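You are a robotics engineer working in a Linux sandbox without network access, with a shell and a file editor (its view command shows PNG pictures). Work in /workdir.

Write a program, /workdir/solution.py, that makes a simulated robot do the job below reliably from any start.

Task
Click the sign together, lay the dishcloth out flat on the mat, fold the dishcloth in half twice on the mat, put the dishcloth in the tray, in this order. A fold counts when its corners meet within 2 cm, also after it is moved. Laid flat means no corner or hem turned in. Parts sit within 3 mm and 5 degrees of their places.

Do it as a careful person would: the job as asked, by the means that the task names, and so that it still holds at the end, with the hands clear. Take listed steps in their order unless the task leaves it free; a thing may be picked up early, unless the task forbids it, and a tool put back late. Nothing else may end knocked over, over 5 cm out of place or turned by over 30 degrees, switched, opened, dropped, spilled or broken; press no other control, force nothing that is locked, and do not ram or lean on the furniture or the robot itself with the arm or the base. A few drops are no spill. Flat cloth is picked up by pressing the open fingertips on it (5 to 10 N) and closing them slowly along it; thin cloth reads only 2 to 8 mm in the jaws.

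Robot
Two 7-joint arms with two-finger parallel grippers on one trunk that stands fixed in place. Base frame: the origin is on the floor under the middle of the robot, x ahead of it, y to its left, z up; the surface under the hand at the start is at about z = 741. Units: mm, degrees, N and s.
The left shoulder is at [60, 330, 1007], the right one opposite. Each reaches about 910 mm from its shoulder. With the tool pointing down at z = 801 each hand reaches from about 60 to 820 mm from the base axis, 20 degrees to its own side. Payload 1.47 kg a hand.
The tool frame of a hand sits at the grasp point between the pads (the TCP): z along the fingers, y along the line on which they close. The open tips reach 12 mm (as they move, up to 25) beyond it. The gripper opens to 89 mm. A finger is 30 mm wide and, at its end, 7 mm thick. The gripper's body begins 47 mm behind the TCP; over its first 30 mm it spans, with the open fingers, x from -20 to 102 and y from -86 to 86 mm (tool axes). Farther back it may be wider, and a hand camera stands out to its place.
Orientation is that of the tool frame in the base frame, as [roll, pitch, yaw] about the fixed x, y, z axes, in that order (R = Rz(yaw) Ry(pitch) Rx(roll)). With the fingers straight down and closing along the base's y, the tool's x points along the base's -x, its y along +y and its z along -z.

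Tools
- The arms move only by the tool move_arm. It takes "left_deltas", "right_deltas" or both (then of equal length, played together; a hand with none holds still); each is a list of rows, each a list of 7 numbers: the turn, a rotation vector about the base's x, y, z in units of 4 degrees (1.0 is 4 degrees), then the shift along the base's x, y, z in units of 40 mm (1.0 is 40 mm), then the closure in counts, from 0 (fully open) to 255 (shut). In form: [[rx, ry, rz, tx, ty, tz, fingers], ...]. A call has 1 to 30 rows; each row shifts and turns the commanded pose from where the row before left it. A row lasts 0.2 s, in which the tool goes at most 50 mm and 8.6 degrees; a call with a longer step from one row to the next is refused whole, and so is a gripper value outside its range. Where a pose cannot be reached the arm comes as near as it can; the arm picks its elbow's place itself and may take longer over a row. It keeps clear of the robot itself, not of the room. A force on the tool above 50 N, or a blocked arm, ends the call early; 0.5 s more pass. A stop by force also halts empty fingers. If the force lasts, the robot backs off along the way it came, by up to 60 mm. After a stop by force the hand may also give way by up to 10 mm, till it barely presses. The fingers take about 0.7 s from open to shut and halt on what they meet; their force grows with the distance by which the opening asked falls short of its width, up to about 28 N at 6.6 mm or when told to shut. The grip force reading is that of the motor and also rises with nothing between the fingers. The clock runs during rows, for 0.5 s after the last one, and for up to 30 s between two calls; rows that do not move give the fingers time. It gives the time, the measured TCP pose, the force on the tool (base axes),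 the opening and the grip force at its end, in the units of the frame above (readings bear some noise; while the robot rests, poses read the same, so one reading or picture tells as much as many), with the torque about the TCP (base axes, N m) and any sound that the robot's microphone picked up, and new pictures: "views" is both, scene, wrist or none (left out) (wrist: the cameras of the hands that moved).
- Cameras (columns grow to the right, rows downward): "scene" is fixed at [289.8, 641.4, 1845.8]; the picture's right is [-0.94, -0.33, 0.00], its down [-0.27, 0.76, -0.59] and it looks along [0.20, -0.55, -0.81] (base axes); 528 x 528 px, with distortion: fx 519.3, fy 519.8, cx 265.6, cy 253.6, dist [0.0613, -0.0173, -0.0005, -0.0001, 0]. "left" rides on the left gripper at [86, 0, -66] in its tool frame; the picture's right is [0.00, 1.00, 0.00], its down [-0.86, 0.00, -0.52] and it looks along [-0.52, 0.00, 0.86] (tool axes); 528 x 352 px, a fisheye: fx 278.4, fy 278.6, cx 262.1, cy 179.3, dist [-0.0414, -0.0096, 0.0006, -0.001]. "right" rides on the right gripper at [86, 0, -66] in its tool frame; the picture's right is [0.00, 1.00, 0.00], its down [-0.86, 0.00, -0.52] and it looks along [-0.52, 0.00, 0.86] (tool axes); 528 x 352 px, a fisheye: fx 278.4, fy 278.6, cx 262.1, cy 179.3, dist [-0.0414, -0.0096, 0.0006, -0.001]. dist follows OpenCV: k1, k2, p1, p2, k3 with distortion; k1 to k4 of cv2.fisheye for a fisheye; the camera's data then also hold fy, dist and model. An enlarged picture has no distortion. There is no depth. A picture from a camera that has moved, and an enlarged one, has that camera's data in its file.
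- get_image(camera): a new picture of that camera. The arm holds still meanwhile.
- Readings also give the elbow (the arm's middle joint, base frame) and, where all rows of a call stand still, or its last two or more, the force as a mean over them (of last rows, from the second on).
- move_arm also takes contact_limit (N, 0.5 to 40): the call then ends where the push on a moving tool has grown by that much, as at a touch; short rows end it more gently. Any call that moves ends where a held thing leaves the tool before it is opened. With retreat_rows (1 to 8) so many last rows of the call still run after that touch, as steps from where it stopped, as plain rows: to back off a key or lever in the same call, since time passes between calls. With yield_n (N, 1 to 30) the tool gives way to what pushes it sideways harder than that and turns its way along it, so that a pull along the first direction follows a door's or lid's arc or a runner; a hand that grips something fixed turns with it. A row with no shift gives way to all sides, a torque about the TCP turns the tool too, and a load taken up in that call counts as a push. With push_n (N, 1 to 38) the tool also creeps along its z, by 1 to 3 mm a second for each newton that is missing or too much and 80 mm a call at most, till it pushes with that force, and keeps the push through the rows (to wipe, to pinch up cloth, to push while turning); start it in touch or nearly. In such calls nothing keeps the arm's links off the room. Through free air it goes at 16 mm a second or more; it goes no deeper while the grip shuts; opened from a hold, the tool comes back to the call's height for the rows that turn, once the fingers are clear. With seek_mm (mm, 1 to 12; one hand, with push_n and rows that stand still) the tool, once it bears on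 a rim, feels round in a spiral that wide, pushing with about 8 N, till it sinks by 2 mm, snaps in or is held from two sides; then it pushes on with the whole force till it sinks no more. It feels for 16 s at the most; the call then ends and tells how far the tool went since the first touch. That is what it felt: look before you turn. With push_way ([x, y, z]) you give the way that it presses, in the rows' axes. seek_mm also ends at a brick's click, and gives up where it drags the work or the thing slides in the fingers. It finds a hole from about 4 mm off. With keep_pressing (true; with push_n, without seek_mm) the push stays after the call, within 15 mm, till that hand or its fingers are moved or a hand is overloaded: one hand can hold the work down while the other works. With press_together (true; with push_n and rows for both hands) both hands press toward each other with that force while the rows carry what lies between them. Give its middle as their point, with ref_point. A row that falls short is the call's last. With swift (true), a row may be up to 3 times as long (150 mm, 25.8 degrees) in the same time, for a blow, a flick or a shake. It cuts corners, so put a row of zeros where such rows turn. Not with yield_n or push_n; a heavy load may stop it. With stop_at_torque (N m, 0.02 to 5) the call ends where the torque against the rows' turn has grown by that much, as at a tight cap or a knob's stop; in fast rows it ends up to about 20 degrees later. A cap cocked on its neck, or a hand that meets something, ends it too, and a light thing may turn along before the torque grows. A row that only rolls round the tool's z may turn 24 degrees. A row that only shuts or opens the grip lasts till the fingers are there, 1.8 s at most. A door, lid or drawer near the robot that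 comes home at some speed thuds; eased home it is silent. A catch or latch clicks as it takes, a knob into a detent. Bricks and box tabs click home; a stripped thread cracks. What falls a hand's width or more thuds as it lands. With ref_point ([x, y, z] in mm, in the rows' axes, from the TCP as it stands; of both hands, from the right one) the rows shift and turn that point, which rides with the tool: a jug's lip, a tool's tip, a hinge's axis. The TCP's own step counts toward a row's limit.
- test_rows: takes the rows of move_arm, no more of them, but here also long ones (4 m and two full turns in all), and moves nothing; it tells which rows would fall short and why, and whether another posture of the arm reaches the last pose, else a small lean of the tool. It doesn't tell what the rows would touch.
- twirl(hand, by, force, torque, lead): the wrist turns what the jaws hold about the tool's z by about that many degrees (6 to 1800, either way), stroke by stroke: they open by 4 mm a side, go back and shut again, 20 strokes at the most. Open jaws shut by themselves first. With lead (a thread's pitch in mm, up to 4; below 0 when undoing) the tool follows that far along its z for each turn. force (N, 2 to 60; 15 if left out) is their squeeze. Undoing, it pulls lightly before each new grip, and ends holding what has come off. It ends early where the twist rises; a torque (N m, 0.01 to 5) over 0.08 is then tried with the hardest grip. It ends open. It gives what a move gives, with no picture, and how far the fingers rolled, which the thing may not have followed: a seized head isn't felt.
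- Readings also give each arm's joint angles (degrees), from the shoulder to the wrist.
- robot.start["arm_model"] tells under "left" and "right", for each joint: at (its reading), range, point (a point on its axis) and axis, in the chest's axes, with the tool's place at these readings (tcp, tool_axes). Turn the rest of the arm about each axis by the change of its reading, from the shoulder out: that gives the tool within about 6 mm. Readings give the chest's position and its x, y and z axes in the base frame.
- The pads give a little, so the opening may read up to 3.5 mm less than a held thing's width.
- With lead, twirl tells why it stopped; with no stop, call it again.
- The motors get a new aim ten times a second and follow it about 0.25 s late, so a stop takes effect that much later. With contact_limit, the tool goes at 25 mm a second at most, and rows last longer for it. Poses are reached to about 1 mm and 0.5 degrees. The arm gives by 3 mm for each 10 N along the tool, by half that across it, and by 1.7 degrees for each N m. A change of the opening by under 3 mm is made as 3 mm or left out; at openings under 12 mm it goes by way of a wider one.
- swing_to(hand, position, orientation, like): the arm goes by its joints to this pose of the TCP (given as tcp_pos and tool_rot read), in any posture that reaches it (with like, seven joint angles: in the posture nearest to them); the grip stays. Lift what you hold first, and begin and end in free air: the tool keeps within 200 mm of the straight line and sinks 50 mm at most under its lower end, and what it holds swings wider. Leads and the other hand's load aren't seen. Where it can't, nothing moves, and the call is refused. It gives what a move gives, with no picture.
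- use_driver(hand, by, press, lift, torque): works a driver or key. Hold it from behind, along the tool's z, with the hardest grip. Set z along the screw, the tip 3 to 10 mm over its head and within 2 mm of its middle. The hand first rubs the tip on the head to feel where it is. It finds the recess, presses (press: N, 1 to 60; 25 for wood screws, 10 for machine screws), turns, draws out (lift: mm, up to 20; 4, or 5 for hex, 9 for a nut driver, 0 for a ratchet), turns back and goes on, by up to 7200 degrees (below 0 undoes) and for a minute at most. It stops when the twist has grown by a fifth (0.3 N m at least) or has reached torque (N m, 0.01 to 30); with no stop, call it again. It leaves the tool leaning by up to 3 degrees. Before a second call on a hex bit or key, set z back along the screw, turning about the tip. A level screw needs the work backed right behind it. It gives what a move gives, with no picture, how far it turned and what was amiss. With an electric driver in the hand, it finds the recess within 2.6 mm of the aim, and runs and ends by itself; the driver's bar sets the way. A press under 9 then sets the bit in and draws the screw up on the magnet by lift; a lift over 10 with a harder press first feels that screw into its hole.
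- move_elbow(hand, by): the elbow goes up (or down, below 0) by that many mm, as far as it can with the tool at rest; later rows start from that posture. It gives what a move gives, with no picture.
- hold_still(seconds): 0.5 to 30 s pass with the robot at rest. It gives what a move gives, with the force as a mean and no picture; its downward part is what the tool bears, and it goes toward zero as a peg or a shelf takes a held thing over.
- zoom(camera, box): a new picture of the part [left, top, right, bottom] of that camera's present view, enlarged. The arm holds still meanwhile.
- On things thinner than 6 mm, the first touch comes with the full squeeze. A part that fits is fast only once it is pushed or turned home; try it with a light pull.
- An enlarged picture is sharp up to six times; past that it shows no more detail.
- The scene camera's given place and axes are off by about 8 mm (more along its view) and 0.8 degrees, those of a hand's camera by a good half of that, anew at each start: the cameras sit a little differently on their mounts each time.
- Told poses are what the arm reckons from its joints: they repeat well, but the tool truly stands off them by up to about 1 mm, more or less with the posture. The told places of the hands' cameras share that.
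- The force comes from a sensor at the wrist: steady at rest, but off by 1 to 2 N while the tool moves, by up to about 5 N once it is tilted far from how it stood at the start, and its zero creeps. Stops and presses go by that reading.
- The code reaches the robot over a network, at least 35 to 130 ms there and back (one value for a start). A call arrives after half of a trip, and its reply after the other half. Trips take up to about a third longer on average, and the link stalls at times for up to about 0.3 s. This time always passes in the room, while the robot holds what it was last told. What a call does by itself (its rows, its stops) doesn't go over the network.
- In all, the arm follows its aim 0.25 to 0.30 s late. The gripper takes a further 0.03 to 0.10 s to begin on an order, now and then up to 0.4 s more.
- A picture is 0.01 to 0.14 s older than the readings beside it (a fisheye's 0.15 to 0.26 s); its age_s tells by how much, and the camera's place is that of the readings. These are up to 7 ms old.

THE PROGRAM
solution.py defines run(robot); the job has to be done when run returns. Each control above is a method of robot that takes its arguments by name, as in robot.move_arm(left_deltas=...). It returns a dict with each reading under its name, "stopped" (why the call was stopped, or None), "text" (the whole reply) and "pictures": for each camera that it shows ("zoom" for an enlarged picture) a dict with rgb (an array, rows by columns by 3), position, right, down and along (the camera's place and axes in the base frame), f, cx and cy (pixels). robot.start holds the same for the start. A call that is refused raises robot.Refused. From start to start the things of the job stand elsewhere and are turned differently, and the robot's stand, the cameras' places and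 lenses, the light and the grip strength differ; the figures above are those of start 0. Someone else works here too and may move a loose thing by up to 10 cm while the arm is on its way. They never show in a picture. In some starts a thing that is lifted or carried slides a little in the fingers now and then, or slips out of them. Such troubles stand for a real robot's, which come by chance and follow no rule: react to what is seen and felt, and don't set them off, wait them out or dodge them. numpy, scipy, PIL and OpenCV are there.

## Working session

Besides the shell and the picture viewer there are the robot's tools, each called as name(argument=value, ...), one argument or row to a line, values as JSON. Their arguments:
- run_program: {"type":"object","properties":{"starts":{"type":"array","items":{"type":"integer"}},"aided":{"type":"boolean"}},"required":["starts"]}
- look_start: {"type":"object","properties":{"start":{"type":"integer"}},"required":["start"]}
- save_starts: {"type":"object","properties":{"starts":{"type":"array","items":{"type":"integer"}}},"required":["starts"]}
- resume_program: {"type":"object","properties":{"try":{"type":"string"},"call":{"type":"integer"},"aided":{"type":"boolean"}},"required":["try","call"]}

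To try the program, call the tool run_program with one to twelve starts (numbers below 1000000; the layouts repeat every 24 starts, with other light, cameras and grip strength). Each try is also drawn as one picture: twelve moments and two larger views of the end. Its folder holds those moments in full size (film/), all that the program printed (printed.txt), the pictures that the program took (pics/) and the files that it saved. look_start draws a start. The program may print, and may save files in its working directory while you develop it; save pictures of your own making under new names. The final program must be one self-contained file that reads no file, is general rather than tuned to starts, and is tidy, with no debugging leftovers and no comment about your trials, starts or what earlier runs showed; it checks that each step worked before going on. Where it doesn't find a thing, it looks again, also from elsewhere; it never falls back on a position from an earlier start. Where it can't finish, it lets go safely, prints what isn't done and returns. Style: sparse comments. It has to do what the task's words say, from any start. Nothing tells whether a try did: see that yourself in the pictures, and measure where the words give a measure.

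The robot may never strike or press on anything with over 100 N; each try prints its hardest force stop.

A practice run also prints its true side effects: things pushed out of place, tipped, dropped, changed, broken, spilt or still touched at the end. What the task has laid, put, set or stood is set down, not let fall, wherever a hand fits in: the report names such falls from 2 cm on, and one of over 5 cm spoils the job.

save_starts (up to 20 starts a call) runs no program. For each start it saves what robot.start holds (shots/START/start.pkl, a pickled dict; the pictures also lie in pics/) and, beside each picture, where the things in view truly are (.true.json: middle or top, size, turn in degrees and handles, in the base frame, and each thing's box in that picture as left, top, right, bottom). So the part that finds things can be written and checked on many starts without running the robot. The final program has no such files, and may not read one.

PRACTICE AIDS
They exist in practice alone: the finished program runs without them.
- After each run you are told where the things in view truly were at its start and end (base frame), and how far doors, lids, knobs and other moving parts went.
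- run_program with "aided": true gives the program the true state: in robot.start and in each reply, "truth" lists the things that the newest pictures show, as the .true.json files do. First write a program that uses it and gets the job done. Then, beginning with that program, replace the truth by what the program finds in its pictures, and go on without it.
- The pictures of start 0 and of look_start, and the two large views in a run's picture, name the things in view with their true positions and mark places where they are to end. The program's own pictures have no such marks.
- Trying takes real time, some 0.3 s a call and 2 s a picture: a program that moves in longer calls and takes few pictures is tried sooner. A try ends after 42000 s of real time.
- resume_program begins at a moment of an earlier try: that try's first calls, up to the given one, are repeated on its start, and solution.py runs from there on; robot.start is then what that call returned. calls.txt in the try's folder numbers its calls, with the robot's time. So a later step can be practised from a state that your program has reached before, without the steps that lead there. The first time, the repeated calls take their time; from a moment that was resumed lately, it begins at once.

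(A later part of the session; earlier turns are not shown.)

```bash
cd /workdir && cat src/g_sign.py src/j_main.py
```

```text
# ---------------------------------------------------------------- handling the parts

SEATS = ((Post, Foot, (32, 0, 14)), (Post, Foot, (-32, 0, 14)), (Frame, Foot, (0, 0, 74)),
         (Card, Frame, (0, 0, 17)), (Clip, Card, (0, 0, 50)))


def locate(rig, kind):
    """A loose part of this kind; the table is searched again, and from under the cloth, if none is known."""
    for shift in (0, 60, -60, None):
        for part in sorted(rig.all(kind), key=lambda part: part.fumbled):
            if not part.host:
                if part.confirmed or inspect(rig, part):
                    if part.touches_cloth and kind is not Card:
                        uncover(rig)
                    if part.confirmed or inspect(rig, part):
                        return part
                rig.parts.remove(part)
        if shift is None:
            raise Hopeless(f"the {kind.__name__.lower()} was not found")
        if shift == 60 or not (shift or rig.dropped):
            uncover(rig)
        rig.doubted = []
        take_stock(rig, list(look_over(rig, shift)), [kind])


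def pick(hand, part, grip):
    p, R = compose(part.pose, grip.take)
    part.confirmed, part.fumbled = False, part.fumbled + 1
    hand.other.park()
    hand.grip(opening_for(grip.width))
    hand.go(p + Z * HOVER, R)
    if settle_on(hand.rig, part, [hand.eye.zoom(part.centre, 130)], 4) < max(0.3, 0.82 - 0.2 * part.fumbled):
        raise Failed(f"the {part.name} has been moved")
    p, R = compose(part.pose, grip.take)
    hand.move(p + Z * 35, R, rest=1)
    hand.play(hand.line(p, step=5), contact_limit=5)
    if hand.p[2] < p[2] + 3:
        hand.grip(0)
    if not -4.5 < hand.width - grip.width < 2.5 or hand.width < 0.3:
        hand.grip(opening_for(grip.width))
        hand.move(hand.aim_p + Z * HOVER)
        part.missed += 1
        raise Failed(f"the {part.name} was not gripped")
    R = hand.R @ grip.hold[1].T
    part.place(hand.p - R @ grip.hold[0], R, holder=hand)
    hand.held, hand.squeezed = part, float(hand.width)
    hand.move(hand.aim_p + Z * 18, step=4)
    hand.move(hand.aim_p + Z * (HOVER - 18), step=12)


def still_held(hand):
    if hand.width < hand.squeezed - min(2, hand.squeezed / 2):
        part, hand.held, hand.rig.dropped = hand.held, None, True
        part.place(at(part.p, TABLE), turn(Z, hand.outward(part.p) + 90))
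        raise Failed(f"the {part.name} slipped out of the fingers")


def tool_for(hand, pose):
    """The pose of the tool that brings the held part to this pose."""
    p, R = hand.held.local
    return pose[0] - pose[1] @ R.T @ p, pose[1] @ R.T


def let_go(hand, pose, host=None):
    hand.grip(opening_for(hand.squeezed))
    part, hand.held = hand.held, None
    part.place(*pose, host=host)
    top = max(piece[:, 2].max() for piece in part.pieces())
    hand.move(at(hand.aim_p, max(hand.aim_p[2] + HOVER, top + 40)), step=12)


def set_down(hand, pose):
    p, R = tool_for(hand, pose)
    hand.go(p + Z * HOVER, R)
    still_held(hand)
    hand.move(p + Z * 14)
    hand.play(hand.line(p - Z * 3, step=3), contact_limit=2.5)
    let_go(hand, pose)


def watch(hand, point):
    """Brings the other camera to look at the point along this hand's closing line; returns the cameras that see it."""
    watcher = hand.other
    watcher.grip(89)
    spots = watcher.eye.vantages(point, watcher.outward(point) + np.arange(-60, 61, 20), (50, 65, 78), (270, 340), 8)
    arm = hand.body(hand.q[None], hand.width)[0]
    arm = arm[arm[:, 3] > 10]

    def drawback(spot):
        camera = spot[0] + spot[1] @ watcher.eye.place
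        line = np.linspace(camera, point, 12)[:-1, None]
        gap = (norm(line - arm[:, :3]) - arm[:, 3]).min()
        return (spot[3] + 12 * (1 - abs(unit(point - camera) @ hand.R[:, 1])) + max(0, 30 - gap) / 4
                + max(0, 45 - watcher.room(spot[2][None], 89)[0]) / 4)

    for spot in sorted(spots, key=drawback)[:3]:
        try:
            watcher.go(*spot[:3])
            return [hand.eye, watcher.eye]
        except Failed:
            continue
    return [hand.eye]


def find_in_fingers(hand, views):
    """Measures the held part, which may have slid or turned between the pads."""
    part, (p, R), fits = hand.held, hand.held.pose, []
    for slid, twist in itertools.product((0, 8, 16), (0, 10, -10)):
        spin = turn(hand.R[:, 1], twist)
        part.place(hand.p + spin @ (p - hand.p) - Z * slid, spin @ R, hand)
        fits.append((measure(hand.rig, part, views, (4, 0.5, 4), (0.3, 4, 0.3), axes=hand.R) + 0.08 * (not fits), part.pose))
        if fits[0][0] > 0.93:
            break
    support, pose = max(fits, key=lambda way: way[0])
    part.place(*(pose if support > 0.45 else (p, R)), hand)
    if support <= 0.45:
        raise Failed(f"the {part.name} is not seen in the fingers")


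def sight_in(hand, eyes, foot, host):
    """Measures the held part and the sign with both cameras; along the sign the watching one alone compares the two."""
    rig, part = hand.rig, hand.held
    near = [eye.zoom(part.centre, 140) for eye in eyes]
    find_in_fingers(hand, near)
    whole = [eye.zoom((foot.centre + host.centre) / 2, 170 + host.p[2] - TABLE) for eye in eyes]
    if settle_on(rig, foot, whole, 6) < (0.35 if foot.confirmed else 0.5):
        raise Failed("the foot has been moved")
    if host is not foot:
        measure(rig, host, [eye.zoom(host.centre, 140) for eye in eyes], (0, 0.7, 0.7), (0.7, 0.3, 0.5), (3, 2, 1, 0.6), host.R)
    if type(part) in (Card, Clip):
        for thing, views in ((part, near), (foot, whole)):
            measure(rig, thing, views[-1:], (2, 0, 0), (0, 0, 0), (3, 2, 1, 0.6), foot.R)


def click_in(hand, foot, host, seat):
    """Fits the held part into its seat, which is given in the host's frame."""
    rig, part = hand.rig, hand.held
    p, R = tool_for(hand, compose(host.pose, seat))
    hand.other.park()
    hand.go(p + Z * HOVER, R)
    still_held(hand)
    eyes = watch(hand, (part.centre + compose(host.pose, seat)[0]) / 2)
    sight_in(hand, eyes, foot, host)
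    pose = compose(host.pose, seat)
    p, R = tool_for(hand, pose)
    hand.move(p + Z * HOVER, R)
    clicks = rig.clicks
    if hand.play(hand.line(p + Z * (part.travel + 5), step=2.5), contact_limit=4) and rig.clicks == clicks:
        raise Failed(f"the {part.name} has slid in the fingers")
    for along, across in ((0, 0), (0, 1), (0, -1), (1.3, 0), (-1.3, 0), (0, 2), (0, -2)):
        if rig.clicks > clicks:
            break
        hand.home_in(p + host.R @ (along, across, 0) + Z * (part.travel + 5), R)
        zero = hand.force
        hand.play(hand.line(hand.aim_p - Z * (part.travel + 6), step=2), contact_limit=3)
        dbg(part.name, along, across, 'left', hand.p - p, hand.force)  #dbg
        if hand.p[2] > p[2] + part.resists:
            bear_down(hand, zero, 6, p[2])
            dbg('  pushed', hand.p - p, hand.force)  #dbg
        if hand.p[2] < p[2] + part.resists:
            break
    else:
        raise Failed(f"the {part.name} does not go in")
    home = rig.clicks > clicks or bear_down(hand, zero, part.takes, p[2] - 5)
    let_go(hand, pose, host)
    if not home:
        press_home(rig, part)


def bear_down(hand, zero, limit, lowest):
    """Pushes straight down till a click is heard or the limit is reached, then eases off; tells whether it got so far.

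    Under load the arm gives outward and pitches, which would jam the part; each step takes that back.
    """
    p, R, aim_R, clicks = hand.p, hand.R, hand.aim_R, hand.rig.clicks
    way = -Z - 0.27 * heading(hand.outward(p))
    for _ in range(20):
        sideways = at(0.3 * (hand.force - zero) + (p - hand.p) * (0.3 if hand.held else 1), 0)
        step = (hand.aim_p + min(3.5, limit / 3) * way + sideways, R @ hand.R.T @ hand.aim_R, None)
        stopped = hand.play([step, (None, None, None)])
        dbg2('     ', (hand.p - p).round(1), (hand.force - zero).round(1), stopped or '', 'snap' if 'snap' in hand.rig.reading['text'] else '')  #dbg
        home = hand.rig.clicks > clicks or (hand.force - zero)[2] > limit
        if home or stopped or hand.p[2] < lowest:
            break
    hand.play(hand.line(hand.p, aim_R, rows=4))
    return home


def press_home(rig, part):
    """Presses on the part from above with the shut fingertips, or with their lower edge where the tool has to lean."""
    top, lift, ways = part.p + part.R[:, 2] * part.crown, Z * (part.height - part.crown + 30), []
    tilts = np.repeat((0, 15, 30), 4)
    tools = np.array([tool(bearing(part.R[:, 0]) + spin, tilt) for spin, tilt in zip(itertools.cycle((0, 90, 180, 270)), tilts)])
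    places = top - tools[:, :, 2] * tip(0) + tools[:, :, 0] * 14 * (tilts > 0)[:, None]
    for hand in rig.hands:
        q, strain = hand.chain.postures(places, tools)
        strain = np.maximum(strain, hand.chain.solve(places + lift, tools, q, relax=0)[1])
        cost = strain + tilts / 5 + 100 * (hand.room(q, 0, [other for other in rig.parts if other.host], alone=True) < 5)
        cost += 50 * (part.crown < part.height) * (np.abs(tools[:, :, 0] @ part.R[:, 0]) > 0.5) * (tilts > 0)
        ways.append((cost.min(), hand, places[cost.argmin()], tools[cost.argmin()]))
    _, hand, p, R = min(ways, key=lambda way: way[0])
    hand.other.park()
    hand.grip(0)
    hand.go(p + lift, R)
    hand.home_in(p + Z * 14, R)
    zero = hand.force
    hand.play(hand.line(hand.aim_p - Z * 17, step=3), contact_limit=3)
    dbg('press left', hand.p - p, hand.side, round(np.degrees(np.arccos(-R[2, 2]))))  #dbg
    home = bear_down(hand, zero, 38, p[2] - 6)
    hand.move(p + lift)
    return home


def proudness(rig, part):
    """How far a fitted part stands above its seat; None if it is not seen there."""
    foot = rig.all(Foot)[0]
    seat, place = part.local, foot.local
    hands = sorted(rig.hands, key=lambda hand: norm(part.p - hand.chain.shoulder))
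    for hand in hands:
        spots = hand.eye.vantages(part.centre, hand.outward(part.p) + np.arange(-40, 41, 20), (50, 65), (260,), alone=True)
        for spot in sorted(spots, key=lambda spot: spot[3] + 6 * abs(spot[1][:, 0] @ foot.R[:, 0]) - 4 * spot[1][2, 2])[:1]:
            hand.other.park()
            hand.grip(89)
            hand.go(*spot[:3])
            views = [hand.eye.zoom((part.centre + foot.centre) / 2, 150 + part.p[2] - TABLE)]
            rig.parts.remove(part)
            settle_on(rig, foot, views, 4)
            rig.parts.append(part)
            support = measure(rig, part, views, (1.5, 0.5, 5), (0.5, 1.5, 0.5), axes=part.R)
            proud, part.local, foot.local = part.local[0][2] - seat[0][2], seat, place
            dbg('check', part.name, round(support, 2), round(proud, 1))  #dbg
            if support > 0.5:
                return proud
    return None


def back_off(rig):
    """Takes both hands up and away from whatever they are close to."""
    for hand in rig.hands:
        hand.aim_p, hand.aim_R = hand.p, hand.R
        if hand.held is None and hand.opening < 20:
            hand.grip(45)
        if hand.room(hand.q[None], hand.width, alone=True)[0] < 25:
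            hand.play(hand.line(hand.p + Z * 60, step=12))


def free_spot(rig):
    spots = np.array([rig.mat[0] + (dx, dy, 0) for dx in (0, -70, 60) for dy in (-40, -130, 40)])
    return spots[np.minimum(rig.clearance(np.c_[spots, np.zeros(len(spots))][:, None], floor=False), 130).argmax()]


def make_sure(rig, part):
    """Looks at a fitted part and presses it home if it stands proud."""
    for _ in range(3):
        proud = proudness(rig, part)
        if proud is None:
            rig.parts.remove(part)
            rig.dropped = True
            raise Failed(f"the {part.name} is not in its place")
        if proud < 2:
            return
        press_home(rig, part)
    raise Hopeless(f"the {part.name} does not go home")


def mount(rig, kind, host, place):
    """Gets one part into its place on the host, picking up from wherever a failed attempt has left off."""
    foot, seat, troubles = rig.all(Foot)[0], (np.array(place, float), np.eye(3)), 0
    foot.confirmed = False
    for _ in range(14):
        hand = next((hand for hand in rig.hands if hand.held), None)
        fitted = [part for part in rig.all(kind) if part.host and norm(part.local[0] - place) < 10]
        try:
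            if fitted:
                return make_sure(rig, fitted[0])
            if hand:
                still_held(hand)
                if not inspect(rig, foot):
                    raise Failed("the foot was not found")
                if troubles % 2 == 0 and hand.held.rests(foot.p):
                    put_aside(hand)
                    continue
            else:
                part = locate(rig, kind)
                way = part.missed < 2 and plan(rig, part, compose(host.pose, seat), free_spot(rig))
                if not way:
                    part.confirmed, part.missed = False, 0
                    stance = way_out(rig, part, free_spot(rig))
                    dbg('DRAG', part.name, stance.hand.side, stance.cost, fmt(part.centre), fmt(stance.track[-1][0] - stance.track[0][0]), fmt(stance.track[0][1] * 100))  #dbg
                    slide([stance], 10)
                    part.place(part.p + stance.track[-1][0] - stance.track[0][0], part.R)
                    continue
                hand, grip, pose, final = way
                dbg('PLAN', part.name, hand.side, final)  #dbg
                pick(hand, part, grip)
                if not final:
                    set_down(hand, pose)
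                    continue
                seat = seat[0], host.R.T @ pose[1]
            click_in(hand, foot, host, seat)
        except Failed as why:
            print(f"Trying again: {why}.")
            troubles += 1
            back_off(rig)
    raise Hopeless(f"the {kind.__name__.lower()} could not be fitted")


def put_aside(hand):
    """Sets the held part down on the mat in the way that suits the arm best."""
    part = hand.held
    rests = part.rests(free_spot(hand.rig)) or Part.rests(part, free_spot(hand.rig))
    rests += [(p, R @ turn(Z, spin)) for p, R in rests for spin in part.spins if type(part) is Post]
    hold = (-part.local[1].T @ part.local[0], part.local[1].T)
    hand.held = None
    cost = effort(hand, [Grip(hold, hold, hand.squeezed, True, 0)], rests, part)[0]
    hand.held = part
    if not np.isfinite(cost.min()):
        raise Failed(f"the {part.name} cannot be set down")
    hand.other.park()
    set_down(hand, rests[cost.argmin()])


def build_sign(rig):
    for kind, host, place in SEATS:
        mount(rig, kind, next(part for part in rig.all(host) if host is Foot or part.host), place)


# ---------------------------------------------------------------- the job

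def persist(rig, step, *arguments):
    """Runs a step, which begins by looking, until it has worked."""
    for attempt in range(3):
        try:
            return step(rig, attempt, *arguments)
        except Failed as why:
            print(f"Trying again: {why}.")
            back_off(rig)
    raise Hopeless("it failed three times")


def first_fold(rig, attempt):
    cloth = lay_out(rig, rig.mat[0] + Y * (0 if attempt else 350))
    rig.left_to_do.pop("laying the cloth out", None)
    with contextlib.suppress(Failed):
        see_tray(rig)
    place, yaw = strip_place(rig)
    dbg('place', fmt(place - rig.mat[0]), round(yaw)); ORDER[:] = [ORDER[i] for i in (1, 2, 3, 0)]  #dbg
    fold_lengthwise(rig, cloth, place, yaw)
    return place


def second_fold(rig, attempt, place):
    strip = see_cloth(rig, place, HALF)
    report(rig, strip, 'strip')  #dbg
    if not strip.is_neat(0.88 - 0.03 * attempt):
        raise Failed("the first fold is not neat")
    return fold_across(rig, strip)


def into_tray(rig, attempt, place):
    see_tray(rig)
    quarter = see_cloth(rig, place, QUARTER)
    report(rig, quarter, 'quarter'); rig.right.eye.zoom(quarter.p, 260)  #dbg
    if not quarter.is_neat(0.88 - 0.03 * attempt):
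        raise Failed("the second fold is not neat")
    rig.left_to_do.pop("folding the cloth", None)
    put_away(rig, quarter, CFG['bite'] + 3 * attempt)


def check_tray(rig, attempt):
    laid = Cloth(see_tray(rig), QUARTER)
    report(rig, laid, 'tray'); rig.right.eye.zoom(laid.p, 300)  #dbg
    if laid.match < 0.7:
        raise Hopeless("the cloth does not lie folded in the tray")


def withdraw(rig):
    """Sets down whatever is still held and takes the hands away."""
    for hand in rig.hands:
        with contextlib.suppress(Failed):
            if hand.held:
                put_aside(hand)
    for hand in rig.hands * 2:
        with contextlib.suppress(Failed):
            back_off(rig)
            hand.park()


def do_sign(rig):
    build_sign(rig)
    rig.left_to_do.pop("clicking the sign together")


def do_cloth(rig):
    place = persist(rig, first_fold)
    place = persist(rig, second_fold, place)
    persist(rig, into_tray, place)
    persist(rig, check_tray)
    rig.left_to_do.pop("putting the cloth in the tray")


def run(robot):
    rig = Rig(robot)
    rig.left_to_do = dict.fromkeys(("clicking the sign together", "laying the cloth out", "folding the cloth", "putting the cloth in the tray"))
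    try:
        survey(rig)
        do_sign(rig)
        keep(rig); sign_report(rig)  #dbg
        do_cloth(rig)
    except (Failed, Hopeless) as why:
        print(f"Stopped: {why}.")
    withdraw(rig)
    print(f"Not done: {'; '.join(rig.left_to_do)}." if rig.left_to_do else "Done.")
```

```bash
cd /workdir && cat src/h_cloth.py src/i_fold.py
```

```text
# ---------------------------------------------------------------- seeing the cloth

OPEN, HALF, QUARTER = (400, 282), (400, 141), (200, 141)
CORNERS = np.array([(-1, -1), (1, -1), (1, 1), (-1, 1)])


class Cloth:
    """The cloth's outline as a rectangle of the given size; x runs along it, to the left or away from the robot."""

    def __init__(self, chart, size):
        fabric, ground = chart.layer("cloth", MAT + 1), sum(chart.layer(shade, MAT + 1) for shade in ("mat", "table", "tray"))
        ground = np.minimum(ground, 1)
        mask = largest(grown(grown(grown(fabric > 0.5, 3), -8), 5))
        self.size, self.area = np.array(size, float), mask.sum() * CELL ** 2
        self.match, self.p, self.yaw = chart.slab(np.float32(mask) - ground, size, range(-44, 136, 4))
        fall = np.dstack(np.gradient(cv2.GaussianBlur(np.float32(mask), (0, 0), 1.5)))
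        rim = mask & ~grown(mask, -CELL) & grown(ground > 0.5, 8)
        self.rim = (chart.grid[rim] - unit(fall[rim] + 1e-9) * CELL / 2 - self.p[:2]) @ self.R[:2, :2]
        self.corners = np.array([self.point(self.corner(signs)) for signs in CORNERS])

    R = property(lambda self: turn(Z, self.yaw))

    @property
    def warp(self):
        """How far the worst corner lies from that of a true rectangle."""
        ideal, seen = (CORNERS * self.size / 2) @ (1, 1j), (self.corners - self.corners.mean(0)) @ (1, 1j, 0)
        return np.abs(seen - ideal * np.exp(1j * np.angle(np.vdot(ideal, seen)))).max()

    def is_neat(self, match=0.88):
        return self.match > match and 0.9 < self.area / self.size.prod() < 1.15

    def point(self, local):
        return at(self.p + self.R[:, :2] @ local, MAT)

    def edge(self, axis, sign, place, reach=40):
        """Where the outline crosses this axis on this side, at a place along the other axis."""
        across, along = self.rim[:, axis], self.rim[:, 1 - axis]
        near = ((np.abs(across - sign * self.size[axis] / 2) < 25) & (np.abs(along - place) < reach)
                & (np.abs(along) < self.size[1 - axis] / 2 - 14))
        if near.sum() < 8:
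            return sign * self.size[axis] / 2
        return least_squares(lambda v: v[0] + v[1] * (along[near] - place) - across[near],
                             (np.median(across[near]), 0), loss="soft_l1").x[0]

    def end(self, sign):
        """The middle of one end of the folded cloth, reckoned from the crease."""
        across = self.edge(1, 1, sign * (self.size[0] / 2 - 35)) - 70
        return self.point((self.edge(0, sign, across, 25), across))

    def corner(self, signs):
        return np.array([self.edge(axis, signs[axis], signs[1 - axis] * self.size[1 - axis] / 2, 90) for axis in (0, 1)])


def look_down(hand, place):
    """A list with a wide picture of this place from above; it is empty if the hand cannot get there."""
    spots = hand.eye.vantages(place, (0, hand.outward(place)), (31, 40, 50), (400,), 12)
    hand.grip(89)
    for spot in sorted(spots, key=lambda spot: spot[3] + 10 * spot[1][2, 2] + 4 * abs(spot[1][1, 0]))[:2]:
        with contextlib.suppress(Failed):
            hand.go(*spot[:3])
            return [hand.eye.wide()]
    return []


def bare_chart(rig, views, rightmost=-np.inf):
    if not views:
        raise Failed("no camera can be brought over the cloth")
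    chart = Chart(views, np.maximum(rig.low - 12, (-np.inf, rightmost)), rig.high)
    mask_known(rig, chart)
    return chart


def see_cloth(rig, centre, size):
    """Measures the cloth in a picture by each hand."""
    views = []
    for hand in rig.hands:
        hand.other.park()
        views += look_down(hand, centre + Y * hand.sign * size[0] / 5)
    return Cloth(bare_chart(rig, views), size)


# ---------------------------------------------------------------- laying the cloth out

Stance = collections.namedtuple("Stance", "cost hand track posture bodies")


def stances(hand, tracks, opening, drawbacks=0, marks=7, ignore=()):
    """Those tracks of poses that the arm can follow, the easiest first."""
    marks = np.linspace(0, len(tracks[0]) - 1, marks).astype(int)
    p, R = (np.array([[track[i][k] for track in tracks] for i in marks]) for k in (0, 1))
    first, worst = hand.chain.postures(p[0] + Z * 60, R[0])
    q, bodies = first, []
    for pose in zip(p, R):
        q, strain = hand.chain.solve(*pose, q, relax=6)
        worst = np.maximum(worst, strain)
        bodies.append(hand.body(q, opening))
    bodies = np.stack(bodies, 1)
    gap = hand.rig.clearance(bodies, ignore, floor=False).min(1)
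    cost = worst + np.maximum(0, 25 - gap) / 3 + drawbacks
    return [Stance(cost[i], hand, tracks[i], first[i], bodies[i]) for i in cost.argsort() if worst[i] < 15 and gap[i] > 4]


def easiest(choices):
    if not choices:
        raise Failed("the hand cannot reach the cloth")
    return min(choices, key=lambda stance: stance.cost)


def best_pair(lefts, rights, apart=45):
    """The easiest two stances in which the arms keep apart."""
    for pair in sorted(itertools.product(lefts, rights), key=lambda pair: pair[0].cost + pair[1].cost)[:1500]:
        a, b = (stance.bodies[:, stance.bodies[0, :, 3] > 10] for stance in pair)
        if (norm(a[:, :, None, :3] - b[:, None, :, :3]) - a[:, :, None, 3] - b[:, None, :, 3]).min() > apart:
            return pair
    raise Failed("the hands cannot reach the cloth")


def together(hands, tracks, **options):
    """Plays the tracks to their ends; cloth that merely brushes past open fingers is no reason to stop."""
    rig = hands[0].rig
    while tracks[0]:
        stopped = rig.play(dict(zip(hands, tracks)), **options)
        if stopped and ("left the tool" not in stopped or all(track[0][2] is None and hand.opening == 0
                                                              for hand, track in zip(hands, tracks))):
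            raise Failed(stopped)
        tracks = [track[rig.rows_played:] for track in tracks]


def approach(chosen, opening):
    """Brings the hands to just above the beginnings of their tracks."""
    hands = [stance.hand for stance in chosen]
    order = sorted(chosen, key=lambda stance: stance.hand.sign * stance.track[0][0][1])
    order[0].hand.other.park()
    for stance in order:
        stance.hand.grip(opening)
        stance.hand.go(stance.track[0][0] + Z * 60, stance.track[0][1], stance.posture)
    together(hands, [[(stance.track[0][0] + Z * z, None, None) for z in (40, 22, 10, 5, 5)] for stance in chosen])
    return hands


def rise(hands):
    together(hands, [[(hand.aim_p + Z * z, None, None) for z in (8, 20, 40, 65, 90)] for hand in hands])


def pressings(hand, way, places):
    """Stances for pressing on one of these places of the cloth (along, across, drawback) as it goes its way."""
    tracks, drawbacks = [], []
    for (along, across, drawback), spin, tilt in itertools.product(places, range(0, 360, 45), (0, 22)):
        tips = [at(pose, MAT) + turn(Z, pose[2]) @ (along, across, 0) for pose in way]
        tools = [tool(pose[2] + spin, tilt) for pose in way]
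        if min(p[0] for p in tips) > hand.rig.low[0] + 36:
            tracks.append([(p - R[:, 2] * tip(45) + Z * 15 * sin(tilt), R) for p, R in zip(tips, tools)])
            drawbacks.append(drawback + tilt / 3)
    return stances(hand, tracks, 45, np.array(drawbacks)) if tracks else []


def slide(chosen, opening=45):
    """Draws what lies under the fingertips along."""
    hands = approach(chosen, opening)
    press = dict(push_n=6, push_way=[0, 0, -1])
    together(hands, [[(None, None, None)] * 5 for _ in hands], **press)
    together(hands, [[(at(p, stance.hand.aim_p[2]), R, None) for p, R in stance.track] for stance in chosen], **press)
    rise(hands)


def uncover(rig):
    """Draws the cloth back from the parts, as far as it can hang over the table's edge without sliding off."""
    if rig.uncovered:
        return
    cloth = see_cloth(rig, rig.mat[0] + Y * 350, OPEN)
    report(rig, cloth, 'cover')  #dbg
    far = (cloth.corners[1] + cloth.corners[2]) / 2
    pull = min(85, far[0] - rig.low[0] - 250)
    if pull > 20 and abs(cloth.yaw) < 40:
        way = np.linspace(at(cloth.p, cloth.yaw), at(cloth.p - X * pull, cloth.yaw), 8)
        choices = []
        for hand in rig.hands:
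            sides = hand.sign * np.array([105, 75, 45])
            alongs = (rig.low[0] + 42 + pull - cloth.p[0] + sides * sin(cloth.yaw)) / cos(cloth.yaw)
            choices.append(pressings(hand, way, list(zip(alongs, sides, (0, 2, 5)))))
        slide(best_pair(*choices))
    rig.uncovered = True
    for part in rig.parts:
        part.confirmed &= norm(part.p - far) > 220


def way_round(cloth, centre, yaw):
    """Poses (x, y, yaw) that swing the cloth round its far corner, which first draws back from what stands behind."""
    corner = np.array([200, -141, 0])
    start, end = cloth.p + cloth.R @ corner, centre + turn(Z, yaw) @ corner
    way = []
    for t in np.linspace(0, 1, 2 + int((7 * abs(yaw - cloth.yaw) + norm(end - start)) / 18)):
        shares = (min(1, 2.5 * t), t * t, 0) if start[0] > end[0] else (min(1, 2.5 * t), t, 0)
        now = cloth.yaw + (yaw - cloth.yaw) * t
        way.append(at(start + (end - start) * shares - turn(Z, now) @ corner, now))
    return way


def swing_round(rig, cloth, centre, yaw):
    way = way_round(cloth, centre, yaw)
    pair = best_pair(pressings(rig.left, way, [(160, -105, 0), (125, -105, 3), (160, -60, 3), (165, -10, 6)]),
                     pressings(rig.right, way, [(along, -105, along / 15 + 11) for along in range(-135, 70, 20)]))
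    dbg('slide', [(float(s.cost.round(1)), fmt((s.track[0][0] - cloth.p) @ cloth.R)) for s in pair])  #dbg
    slide(pair)


def square_up(rig, cloth, centre, yaw):
    """Draws the two corners of one long edge to their places, which pulls the rest straight."""
    R = turn(Z, yaw)
    misses = CORNERS * OPEN / 2 - ((cloth.corners - centre) @ R)[:, :2]
    pair = max(((1, 0), (2, 3)), key=lambda pair: sum(norm(misses[i]) + misses[i, 1] * CORNERS[i, 1] for i in pair))
    choices = []
    for hand, i in zip(rig.hands, pair):
        begin = cloth.corners[i] - R[:, :2] @ (CORNERS[i] * 36)
        end = begin + R[:, :2] @ (misses[i] + CORNERS[i] * (2, 0))
        choices.append(pressings(hand, np.linspace(at(begin, yaw), at(end, yaw), 8), [(0, 0, 0)]))
    dbg('square', pair, fmt(misses))  #dbg
    slide(best_pair(*choices))


def lay_out(rig, place):
    centre, yaw = rig.mat
    hem = centre + np.linspace((-141, -200, 10), (141, -200, 10), 9)
    goal = centre + Y * np.clip(35 - rig.fixtures["tray"][0].distance(hem).min(), 0, 14)
    for warp in (6, 6, 6, 7, 8, 10, 12):
        cloth = see_cloth(rig, place, OPEN)
        report(rig, cloth, 'open')  #dbg
        on_mat = (np.abs((cloth.corners - centre) @ turn(Z, yaw))[:, :2] < (160, 226)).all()
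        if on_mat and cloth.warp < warp:
            return cloth
        if norm(cloth.p - goal) > 45 or abs(cloth.yaw - yaw - 90) > 12:
            swing_round(rig, cloth, goal, yaw + 90)
        else:
            square_up(rig, cloth, goal, yaw + 90)
        place = centre
    raise Hopeless("the cloth could not be laid out on the mat")


# ---------------------------------------------------------------- folding

DOWN = [0, 0, -1]
END_BITE = 44


def ease(n):
    return (1 - cos(180 * ramp(n))) / 2


@contextlib.contextmanager
def hollow_tray(rig):
    """Lets the tray count by its sloping walls alone."""
    tray = rig.fixtures["tray"][0]
    rig.fixtures["tray"] = [Box(tray.centre + tray.R[:, axis] * sign * (tray.half[axis] - inset), tray.R @ turn((Y, -X)[axis], sign * lean),
                                np.where(np.arange(3) == axis, 6, (*(2 * tray.half[:2]), 64 / cos(lean))))
                            for axis, inset, lean in ((0, 33, 45), (1, 22, 32)) for sign in (1, -1)]
    try:
        yield tray
    finally:
        rig.fixtures["tray"] = [tray]


def strip_place(rig):
    """Place and direction for the first fold: in easy reach, pointing at the tray, and so far from it that a hand gets at its end."""
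    first = rig.mat[0] + X * np.clip(CFG['px'] - rig.mat[0][0], -30, 30)
    yaw = np.clip(bearing(first - X * 22 - tray_goal(rig.fixtures["tray"][0], first)), 90 - CFG['al'], 90 + CFG['al'])
    places = first + np.outer(range(0, 91, 5), Y)
    shapes = rig.right.shape(places - heading(yaw) * 188 + Z * tip(52), np.tile(tool(yaw - 90), (len(places), 1, 1)), 52)
    with hollow_tray(rig):
        return places[np.minimum(rig.clearance(shapes, floor=False), 12).argmax()], yaw


def tray_goal(tray, p):
    """The point on the tray's long axis, near its middle, that is best reached from p."""
    return tray.centre + tray.R[:, 0] * np.clip((p - tray.centre) @ tray.R[:, 0], -CFG['gx'], CFG['gx'])


def fold_track(p, R, middle, goal, way, twist, hang=151):
    """Lifts the cloth till it hangs and lays it down, dragging the hem at first so that it trails."""
    lay = polyline([(-hang - 30, hang), (-hang - 15, hang - 20), (60 - hang, hang - 50), (-3, 11), (-2, 10)], 16)
    top = goal - way * (hang + 30)
    centres = ([(middle + Z * hang * t, 0) for t in (0, *ramp(12))]
               + [(middle + (top - middle) * t + Z * hang, t) for t in (*ease(14), 1, 1, 1)]
               + [(goal + way * d + Z * z, 1) for d, z in (*lay, (0, 7))])
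    return [(centre + turn(Z, twist * t) @ (p - middle), turn(Z, twist * t) @ R) for centre, t in centres]


def bear_on(hands, push):
    """Presses the open fingertips down and rolls each tool till both its fingers bear alike."""
    idle = [(hand.force, hand.torque) for hand in hands]
    tools = [hand.aim_R for hand in hands]
    for rows in (8, 5, 5, 5, 5):
        together(hands, [[(None, R, None)] * rows for R in tools], push_n=push, push_way=DOWN)
        axes, levers = [np.cross(R[:, 1], Z) for R in tools], []
        for hand, (force, torque), axis in zip(hands, idle, axes):
            load = hand.force - force
            levers.append((1000 * (hand.torque - torque) @ axis - tip(hand.opening) * load @ hand.R[:, 1]) / max(load[2], 3))
        dbg2('level', np.round(levers))  #dbg
        if np.abs(levers).max() < 4:
            break
        tools = [turn(axis, np.clip(lever, -35, 35) * push / 260) @ R for axis, lever, R in zip(axes, levers, tools)]


def pinch(hands, opening):
    together(hands, [[(None, None, None)] * 3] * len(hands))
    bear_on(hands, 8)
    closing = [(None, None, opening * (1 - t)) for t in ramp(10)] + [(None, None, 0)] * 2
    together(hands, [closing] * len(hands), push_n=8, push_way=DOWN)
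    dbg2('pinch', [float(hand.width) for hand in hands])  #dbg
    if min(hand.width for hand in hands) < 1.2:
        together(hands, [[(hand.aim_p + Z * 6, None, w) for w in (20, 40, 50, 50)] for hand in hands])
        rise(hands)
        raise Failed("the cloth was not pinched")


def fold_lengthwise(rig, cloth, place, yaw):
    """Pinches both ends of the middle line, lifts the cloth till it hangs double and lays it down toward the robot."""
    ends = (cloth.corners[1] + cloth.corners[2]) / 2, (cloth.corners[0] + cloth.corners[3]) / 2
    middle, along = (ends[0] + ends[1]) / 2, unit(ends[0] - ends[1])
    way, choices = heading(yaw + 90), []
    for hand, end in zip(rig.hands, ends):
        p = end - along * hand.sign * 22 + Z * tip(50)
        tracks = [fold_track(p, tool(bearing(along) + spin), middle, place + way * 70, way, yaw - bearing(along)) for spin in (0, 180)]
        choices.append(stances(hand, tracks, 50, marks=12))
    pair = best_pair(*choices)
    hands = approach(pair, 50)
    pinch(hands, 50)
    together(hands, [[(p, R, None) for p, R in stance.track[1:]] for stance in pair])
    dbg2('held', [float(h.width) for h in hands])  #dbg
    together(hands, [[(hand.aim_p + way * w / 2, None, w) for w in (10, 20, 30, 40, 50, 50)] for hand in hands])
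    rise(hands)


def scoop(stance, outward, bite, thickness):
    """Takes all layers at an edge: one finger holds them down while the other, bearing on the mat, sweeps them up."""
    hand, opening, R, axis = stance.hand, bite + 8, stance.track[0][1], np.cross(outward, Z)
    roll, push = np.degrees(thickness / (opening + 7)), 11
    approach([stance], opening)
    hand.play(hand.line(R=turn(axis, -roll) @ R) + [(None, None, None)] * 3)
    force, torque = hand.force, hand.torque
    for _ in range(5):
        together([hand], [[(None, turn(axis, -roll) @ R, None)] * 6], push_n=push)
        load = hand.force - force
        miss = 0.08 * (opening + 7) - (1000 * (hand.torque - torque) @ axis - tip(opening) * load @ outward) / max(load[2], 3)
        dbg2('miss %.1f roll %.2f' % (miss, roll), hand.p, load)  #dbg
        if abs(miss) < 4:
            break
        roll += np.clip(miss, -20, 20) * push / 220
    start = hand.aim_p
    sweep = [(start - outward * opening / 2 * t, turn(axis, -roll - 2.2 * t) @ R, opening * (1 - t)) for t in ramp(10)]
    if CFG['film'] and thickness>3:  #dbg
        snap=lambda: hand.eye.zoom(hand.p+hand.R[:,2]*15,75); snap()  #dbg
        for part in (sweep[:3],sweep[3:6]): together([hand],[part+[(None,None,None)]],push_n=push); snap()  #dbg
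        sweep=[sweep[8][:2]+(0,),sweep[9]]  #dbg
    together([hand], [sweep + [(None, None, 0)] * 6], push_n=push)
    if CFG['film'] and thickness>3: snap()  #dbg
    low = hand.aim_p
    w = float(hand.width)  #dbg
    together([hand], [hand.line(low + Z * 30 - outward * 3, R, step=8) + [(None, None, None)] * 2])
    dbg('scoop', w, float(hand.width))  #dbg
    if CFG['film'] and thickness>3: snap()  #dbg
    if hand.width < 0.78 * thickness:
        together([hand], [hand.line(low + Z * 10, step=8) + [(low + Z * 10 + outward * w / 2, None, w) for w in range(14, 85, 14)]])
        rise([hand])
        raise Failed("not all layers of the cloth were taken")


def flip_track(p, R, along, goal, pull):
    """Draws the scooped end back and carries it over; there one finger stays put while the end unrolls, then brushes over it."""
    lifted = p + along * (END_BITE / 2 + 7) + Z * 30
    begin = lifted - along * (pull + min(21, 3 * pull))
    end = goal - along * (END_BITE + CFG['d1']) + Z * (16 + tip(0))
    drag = [lifted + (begin - lifted) * t for t in ease(8)]
    arc = [begin + (end - begin) * s + Z * 120 * sin(180 * t) for s, t in zip(ease(28), ramp(28))]
    release = [end + along * w / 2 for w in (12, 20, 30, 40, 50, 60, 70, 70)]
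    brush = [end + along * (35 + d) - Z * z for d, z in polyline([(0, 0), (10, 16 - CFG['zb']), (42, 16 - CFG['zb']), (54, 0)], 9)]
    return [(q, R) for q in (p, *drag, *arc, *release, *brush)]


def far_end(hand, place):
    """The strip's left end, which the camera of the lifting hand sees near the given place."""
    stub = Cloth(bare_chart(hand.rig, [hand.eye.wide()], place[1] - 110), (110, 141))
    dbg('far', hand.side, round(float(stub.match), 2), stub.yaw, fmt(stub.end(1) - place))  #dbg
    return stub.end(1) if stub.match > 0.6 and norm(stub.end(1) - place) < 30 else place


def fold_across(rig, strip):
    """Scoops up the right end, draws the strip onto the mat and turns that end over onto the other; returns where the cloth then lies."""
    along, across, end = strip.R[:, 0], strip.R[:, 1], strip.end(1)
    p = strip.end(-1) + along * (END_BITE / 2 - 4) + Z * (tip(END_BITE + 8) + 2)
    pull = np.clip((end - rig.mat[0]) @ along - 205, 0, 70)
    end = end - along * pull
    with hollow_tray(rig):
        tracks = [flip_track(p, tool(bearing(along) + spin), along, end, pull) for spin in (90, -90)]
        stance = easiest([stance for hand in rig.hands for stance in stances(hand, tracks, END_BITE + 8, marks=16)])
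    hand = stance.hand
    scoop(stance, -along, END_BITE, 2.2)
    together([hand], [[(p, R, None) for p, R in stance.track[1:23]]])
    QUIETLY(laid, rig, 'top %.0f' % pull, np.cross(Z, along), along)  #dbg
    shift = along * ((far_end(hand, end) - end) @ along) + across * (0.14 * pull - CFG['sh'])
    openings = [None] * 14 + [12, 20, 30, 40, 50, 60] + [70] * 20
    rows = [(p + shift * min(1, i / 8), R, w) for i, ((p, R), w) in enumerate(zip(stance.track[23:], openings))]
    for phase in (rows[:14], rows[14:22], rows[22:]):
        together([hand], [phase])
        QUIETLY(laid, rig, {id(rows[0]): 'down', id(rows[14]): 'open'}.get(id(phase[0]), 'brushed'), np.cross(Z, along), along)  #dbg
    rise([hand])
    return end + shift - along * 100


# ---------------------------------------------------------------- putting the cloth away

def see_tray(rig):
    """Places the tray afresh and returns a chart of it."""
    rig.left.park()
    tray = rig.fixtures["tray"][0]
    views = [view for d in (-70, 70) for view in look_down(rig.right, at(tray.centre, TABLE) + tray.R[:, 0] * d)]
    views = views or look_down(rig.right, at(tray.centre, TABLE) + (-60, 90, 0))
    if not views:
        raise Failed("no camera can be brought over the tray")
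    find_tray(rig, Chart(views))
    centre = rig.fixtures["tray"][0].centre
    return Chart(views, centre - (210, 130, 0), centre + (210, 130, 0))


def ways_over(tray, p, outward):
    """Tracks that draw the cloth by its spine over the tray's rim and lay it on the floor behind."""
    across = tray.R[:, 1]
    goal = tray_goal(tray, p)
    ahead, length = unit(at(goal - p, 0)), norm(at(goal - p, 0))
    rim = length - 137 / abs(ahead @ across)
    way = polyline([(0, 30), (max(5, rim - 130), 35), (max(10, rim - 50), CFG['H']), (rim + 110, CFG['H']), (length + CFG['dx'], 24)], CFG['v'])
    for spin, lean in itertools.product((90, -90), (36, 28, 20, 12)):
        R, axis, twist = tool(bearing(outward) + spin), np.cross(Z, ahead), wrap(bearing(ahead) - bearing(outward))
        track = []
        for i, (s, z) in enumerate(way):
            t = min(1, (i + 1) * CFG['v'] / 120)
            now = turn(axis, lean * t) @ turn(Z, twist * t) @ R
            track.append((at(p, MAT) + ahead * s + Z * z - now[:, 2] * tip(0), now))
        parted = track[-1][0] + turn(axis, lean) @ -ahead * 14
        leaving = [(parted + ahead * 35 * t + Z * 60 * t * t, now) for t in ramp(8)]
        yield [(p, R), *track, *leaving], (45 - lean) / 3


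def put_away(rig, quarter, bite):
    """Scoops up the spine, which lies toward the tray, and draws the cloth in."""
    hand, outward = rig.right, -quarter.R[:, 0]
    p = quarter.point((quarter.edge(0, -1, CFG['so'], 25), CFG['so'])) - outward * (bite / 2 - 4) + Z * (tip(bite + 8) + 2)
    with hollow_tray(rig) as tray:
        tracks, drawbacks = zip(*ways_over(tray, p - outward * (bite / 2 + 7) + Z * 30, outward))
        stance = easiest(stances(hand, [[(p, track[0][1]), *track] for track in tracks], 34, np.array(drawbacks), 24))
    dbg2('way', stance.cost.round(1), stance.track[-1][1][:, 2], 'heading %.0f' % bearing(stance.track[-9][0] - p))  #dbg
    scoop(stance, outward, bite, 3.4)
    rows = [(p, R, None) for p, R in stance.track[2:]]
    laid(rig, 's', np.cross(outward, Z), -outward)  #dbg
    together([hand], [rows[:-8]])
    QUIETLY(laid, rig, 'c', np.cross(outward, Z), -outward)  #dbg
    up = hand.aim_R[:, 1] * np.sign(hand.aim_R[2, 1])
    together([hand], [[(hand.aim_p + up * (w - 6) / 2, None, w) for w in (14, 22, 34, 34)] + rows[-8:]])
    rise([hand])
    hand.move(at(tray.centre, 960), tool(bearing(hand.aim_R[:, 0])))
```

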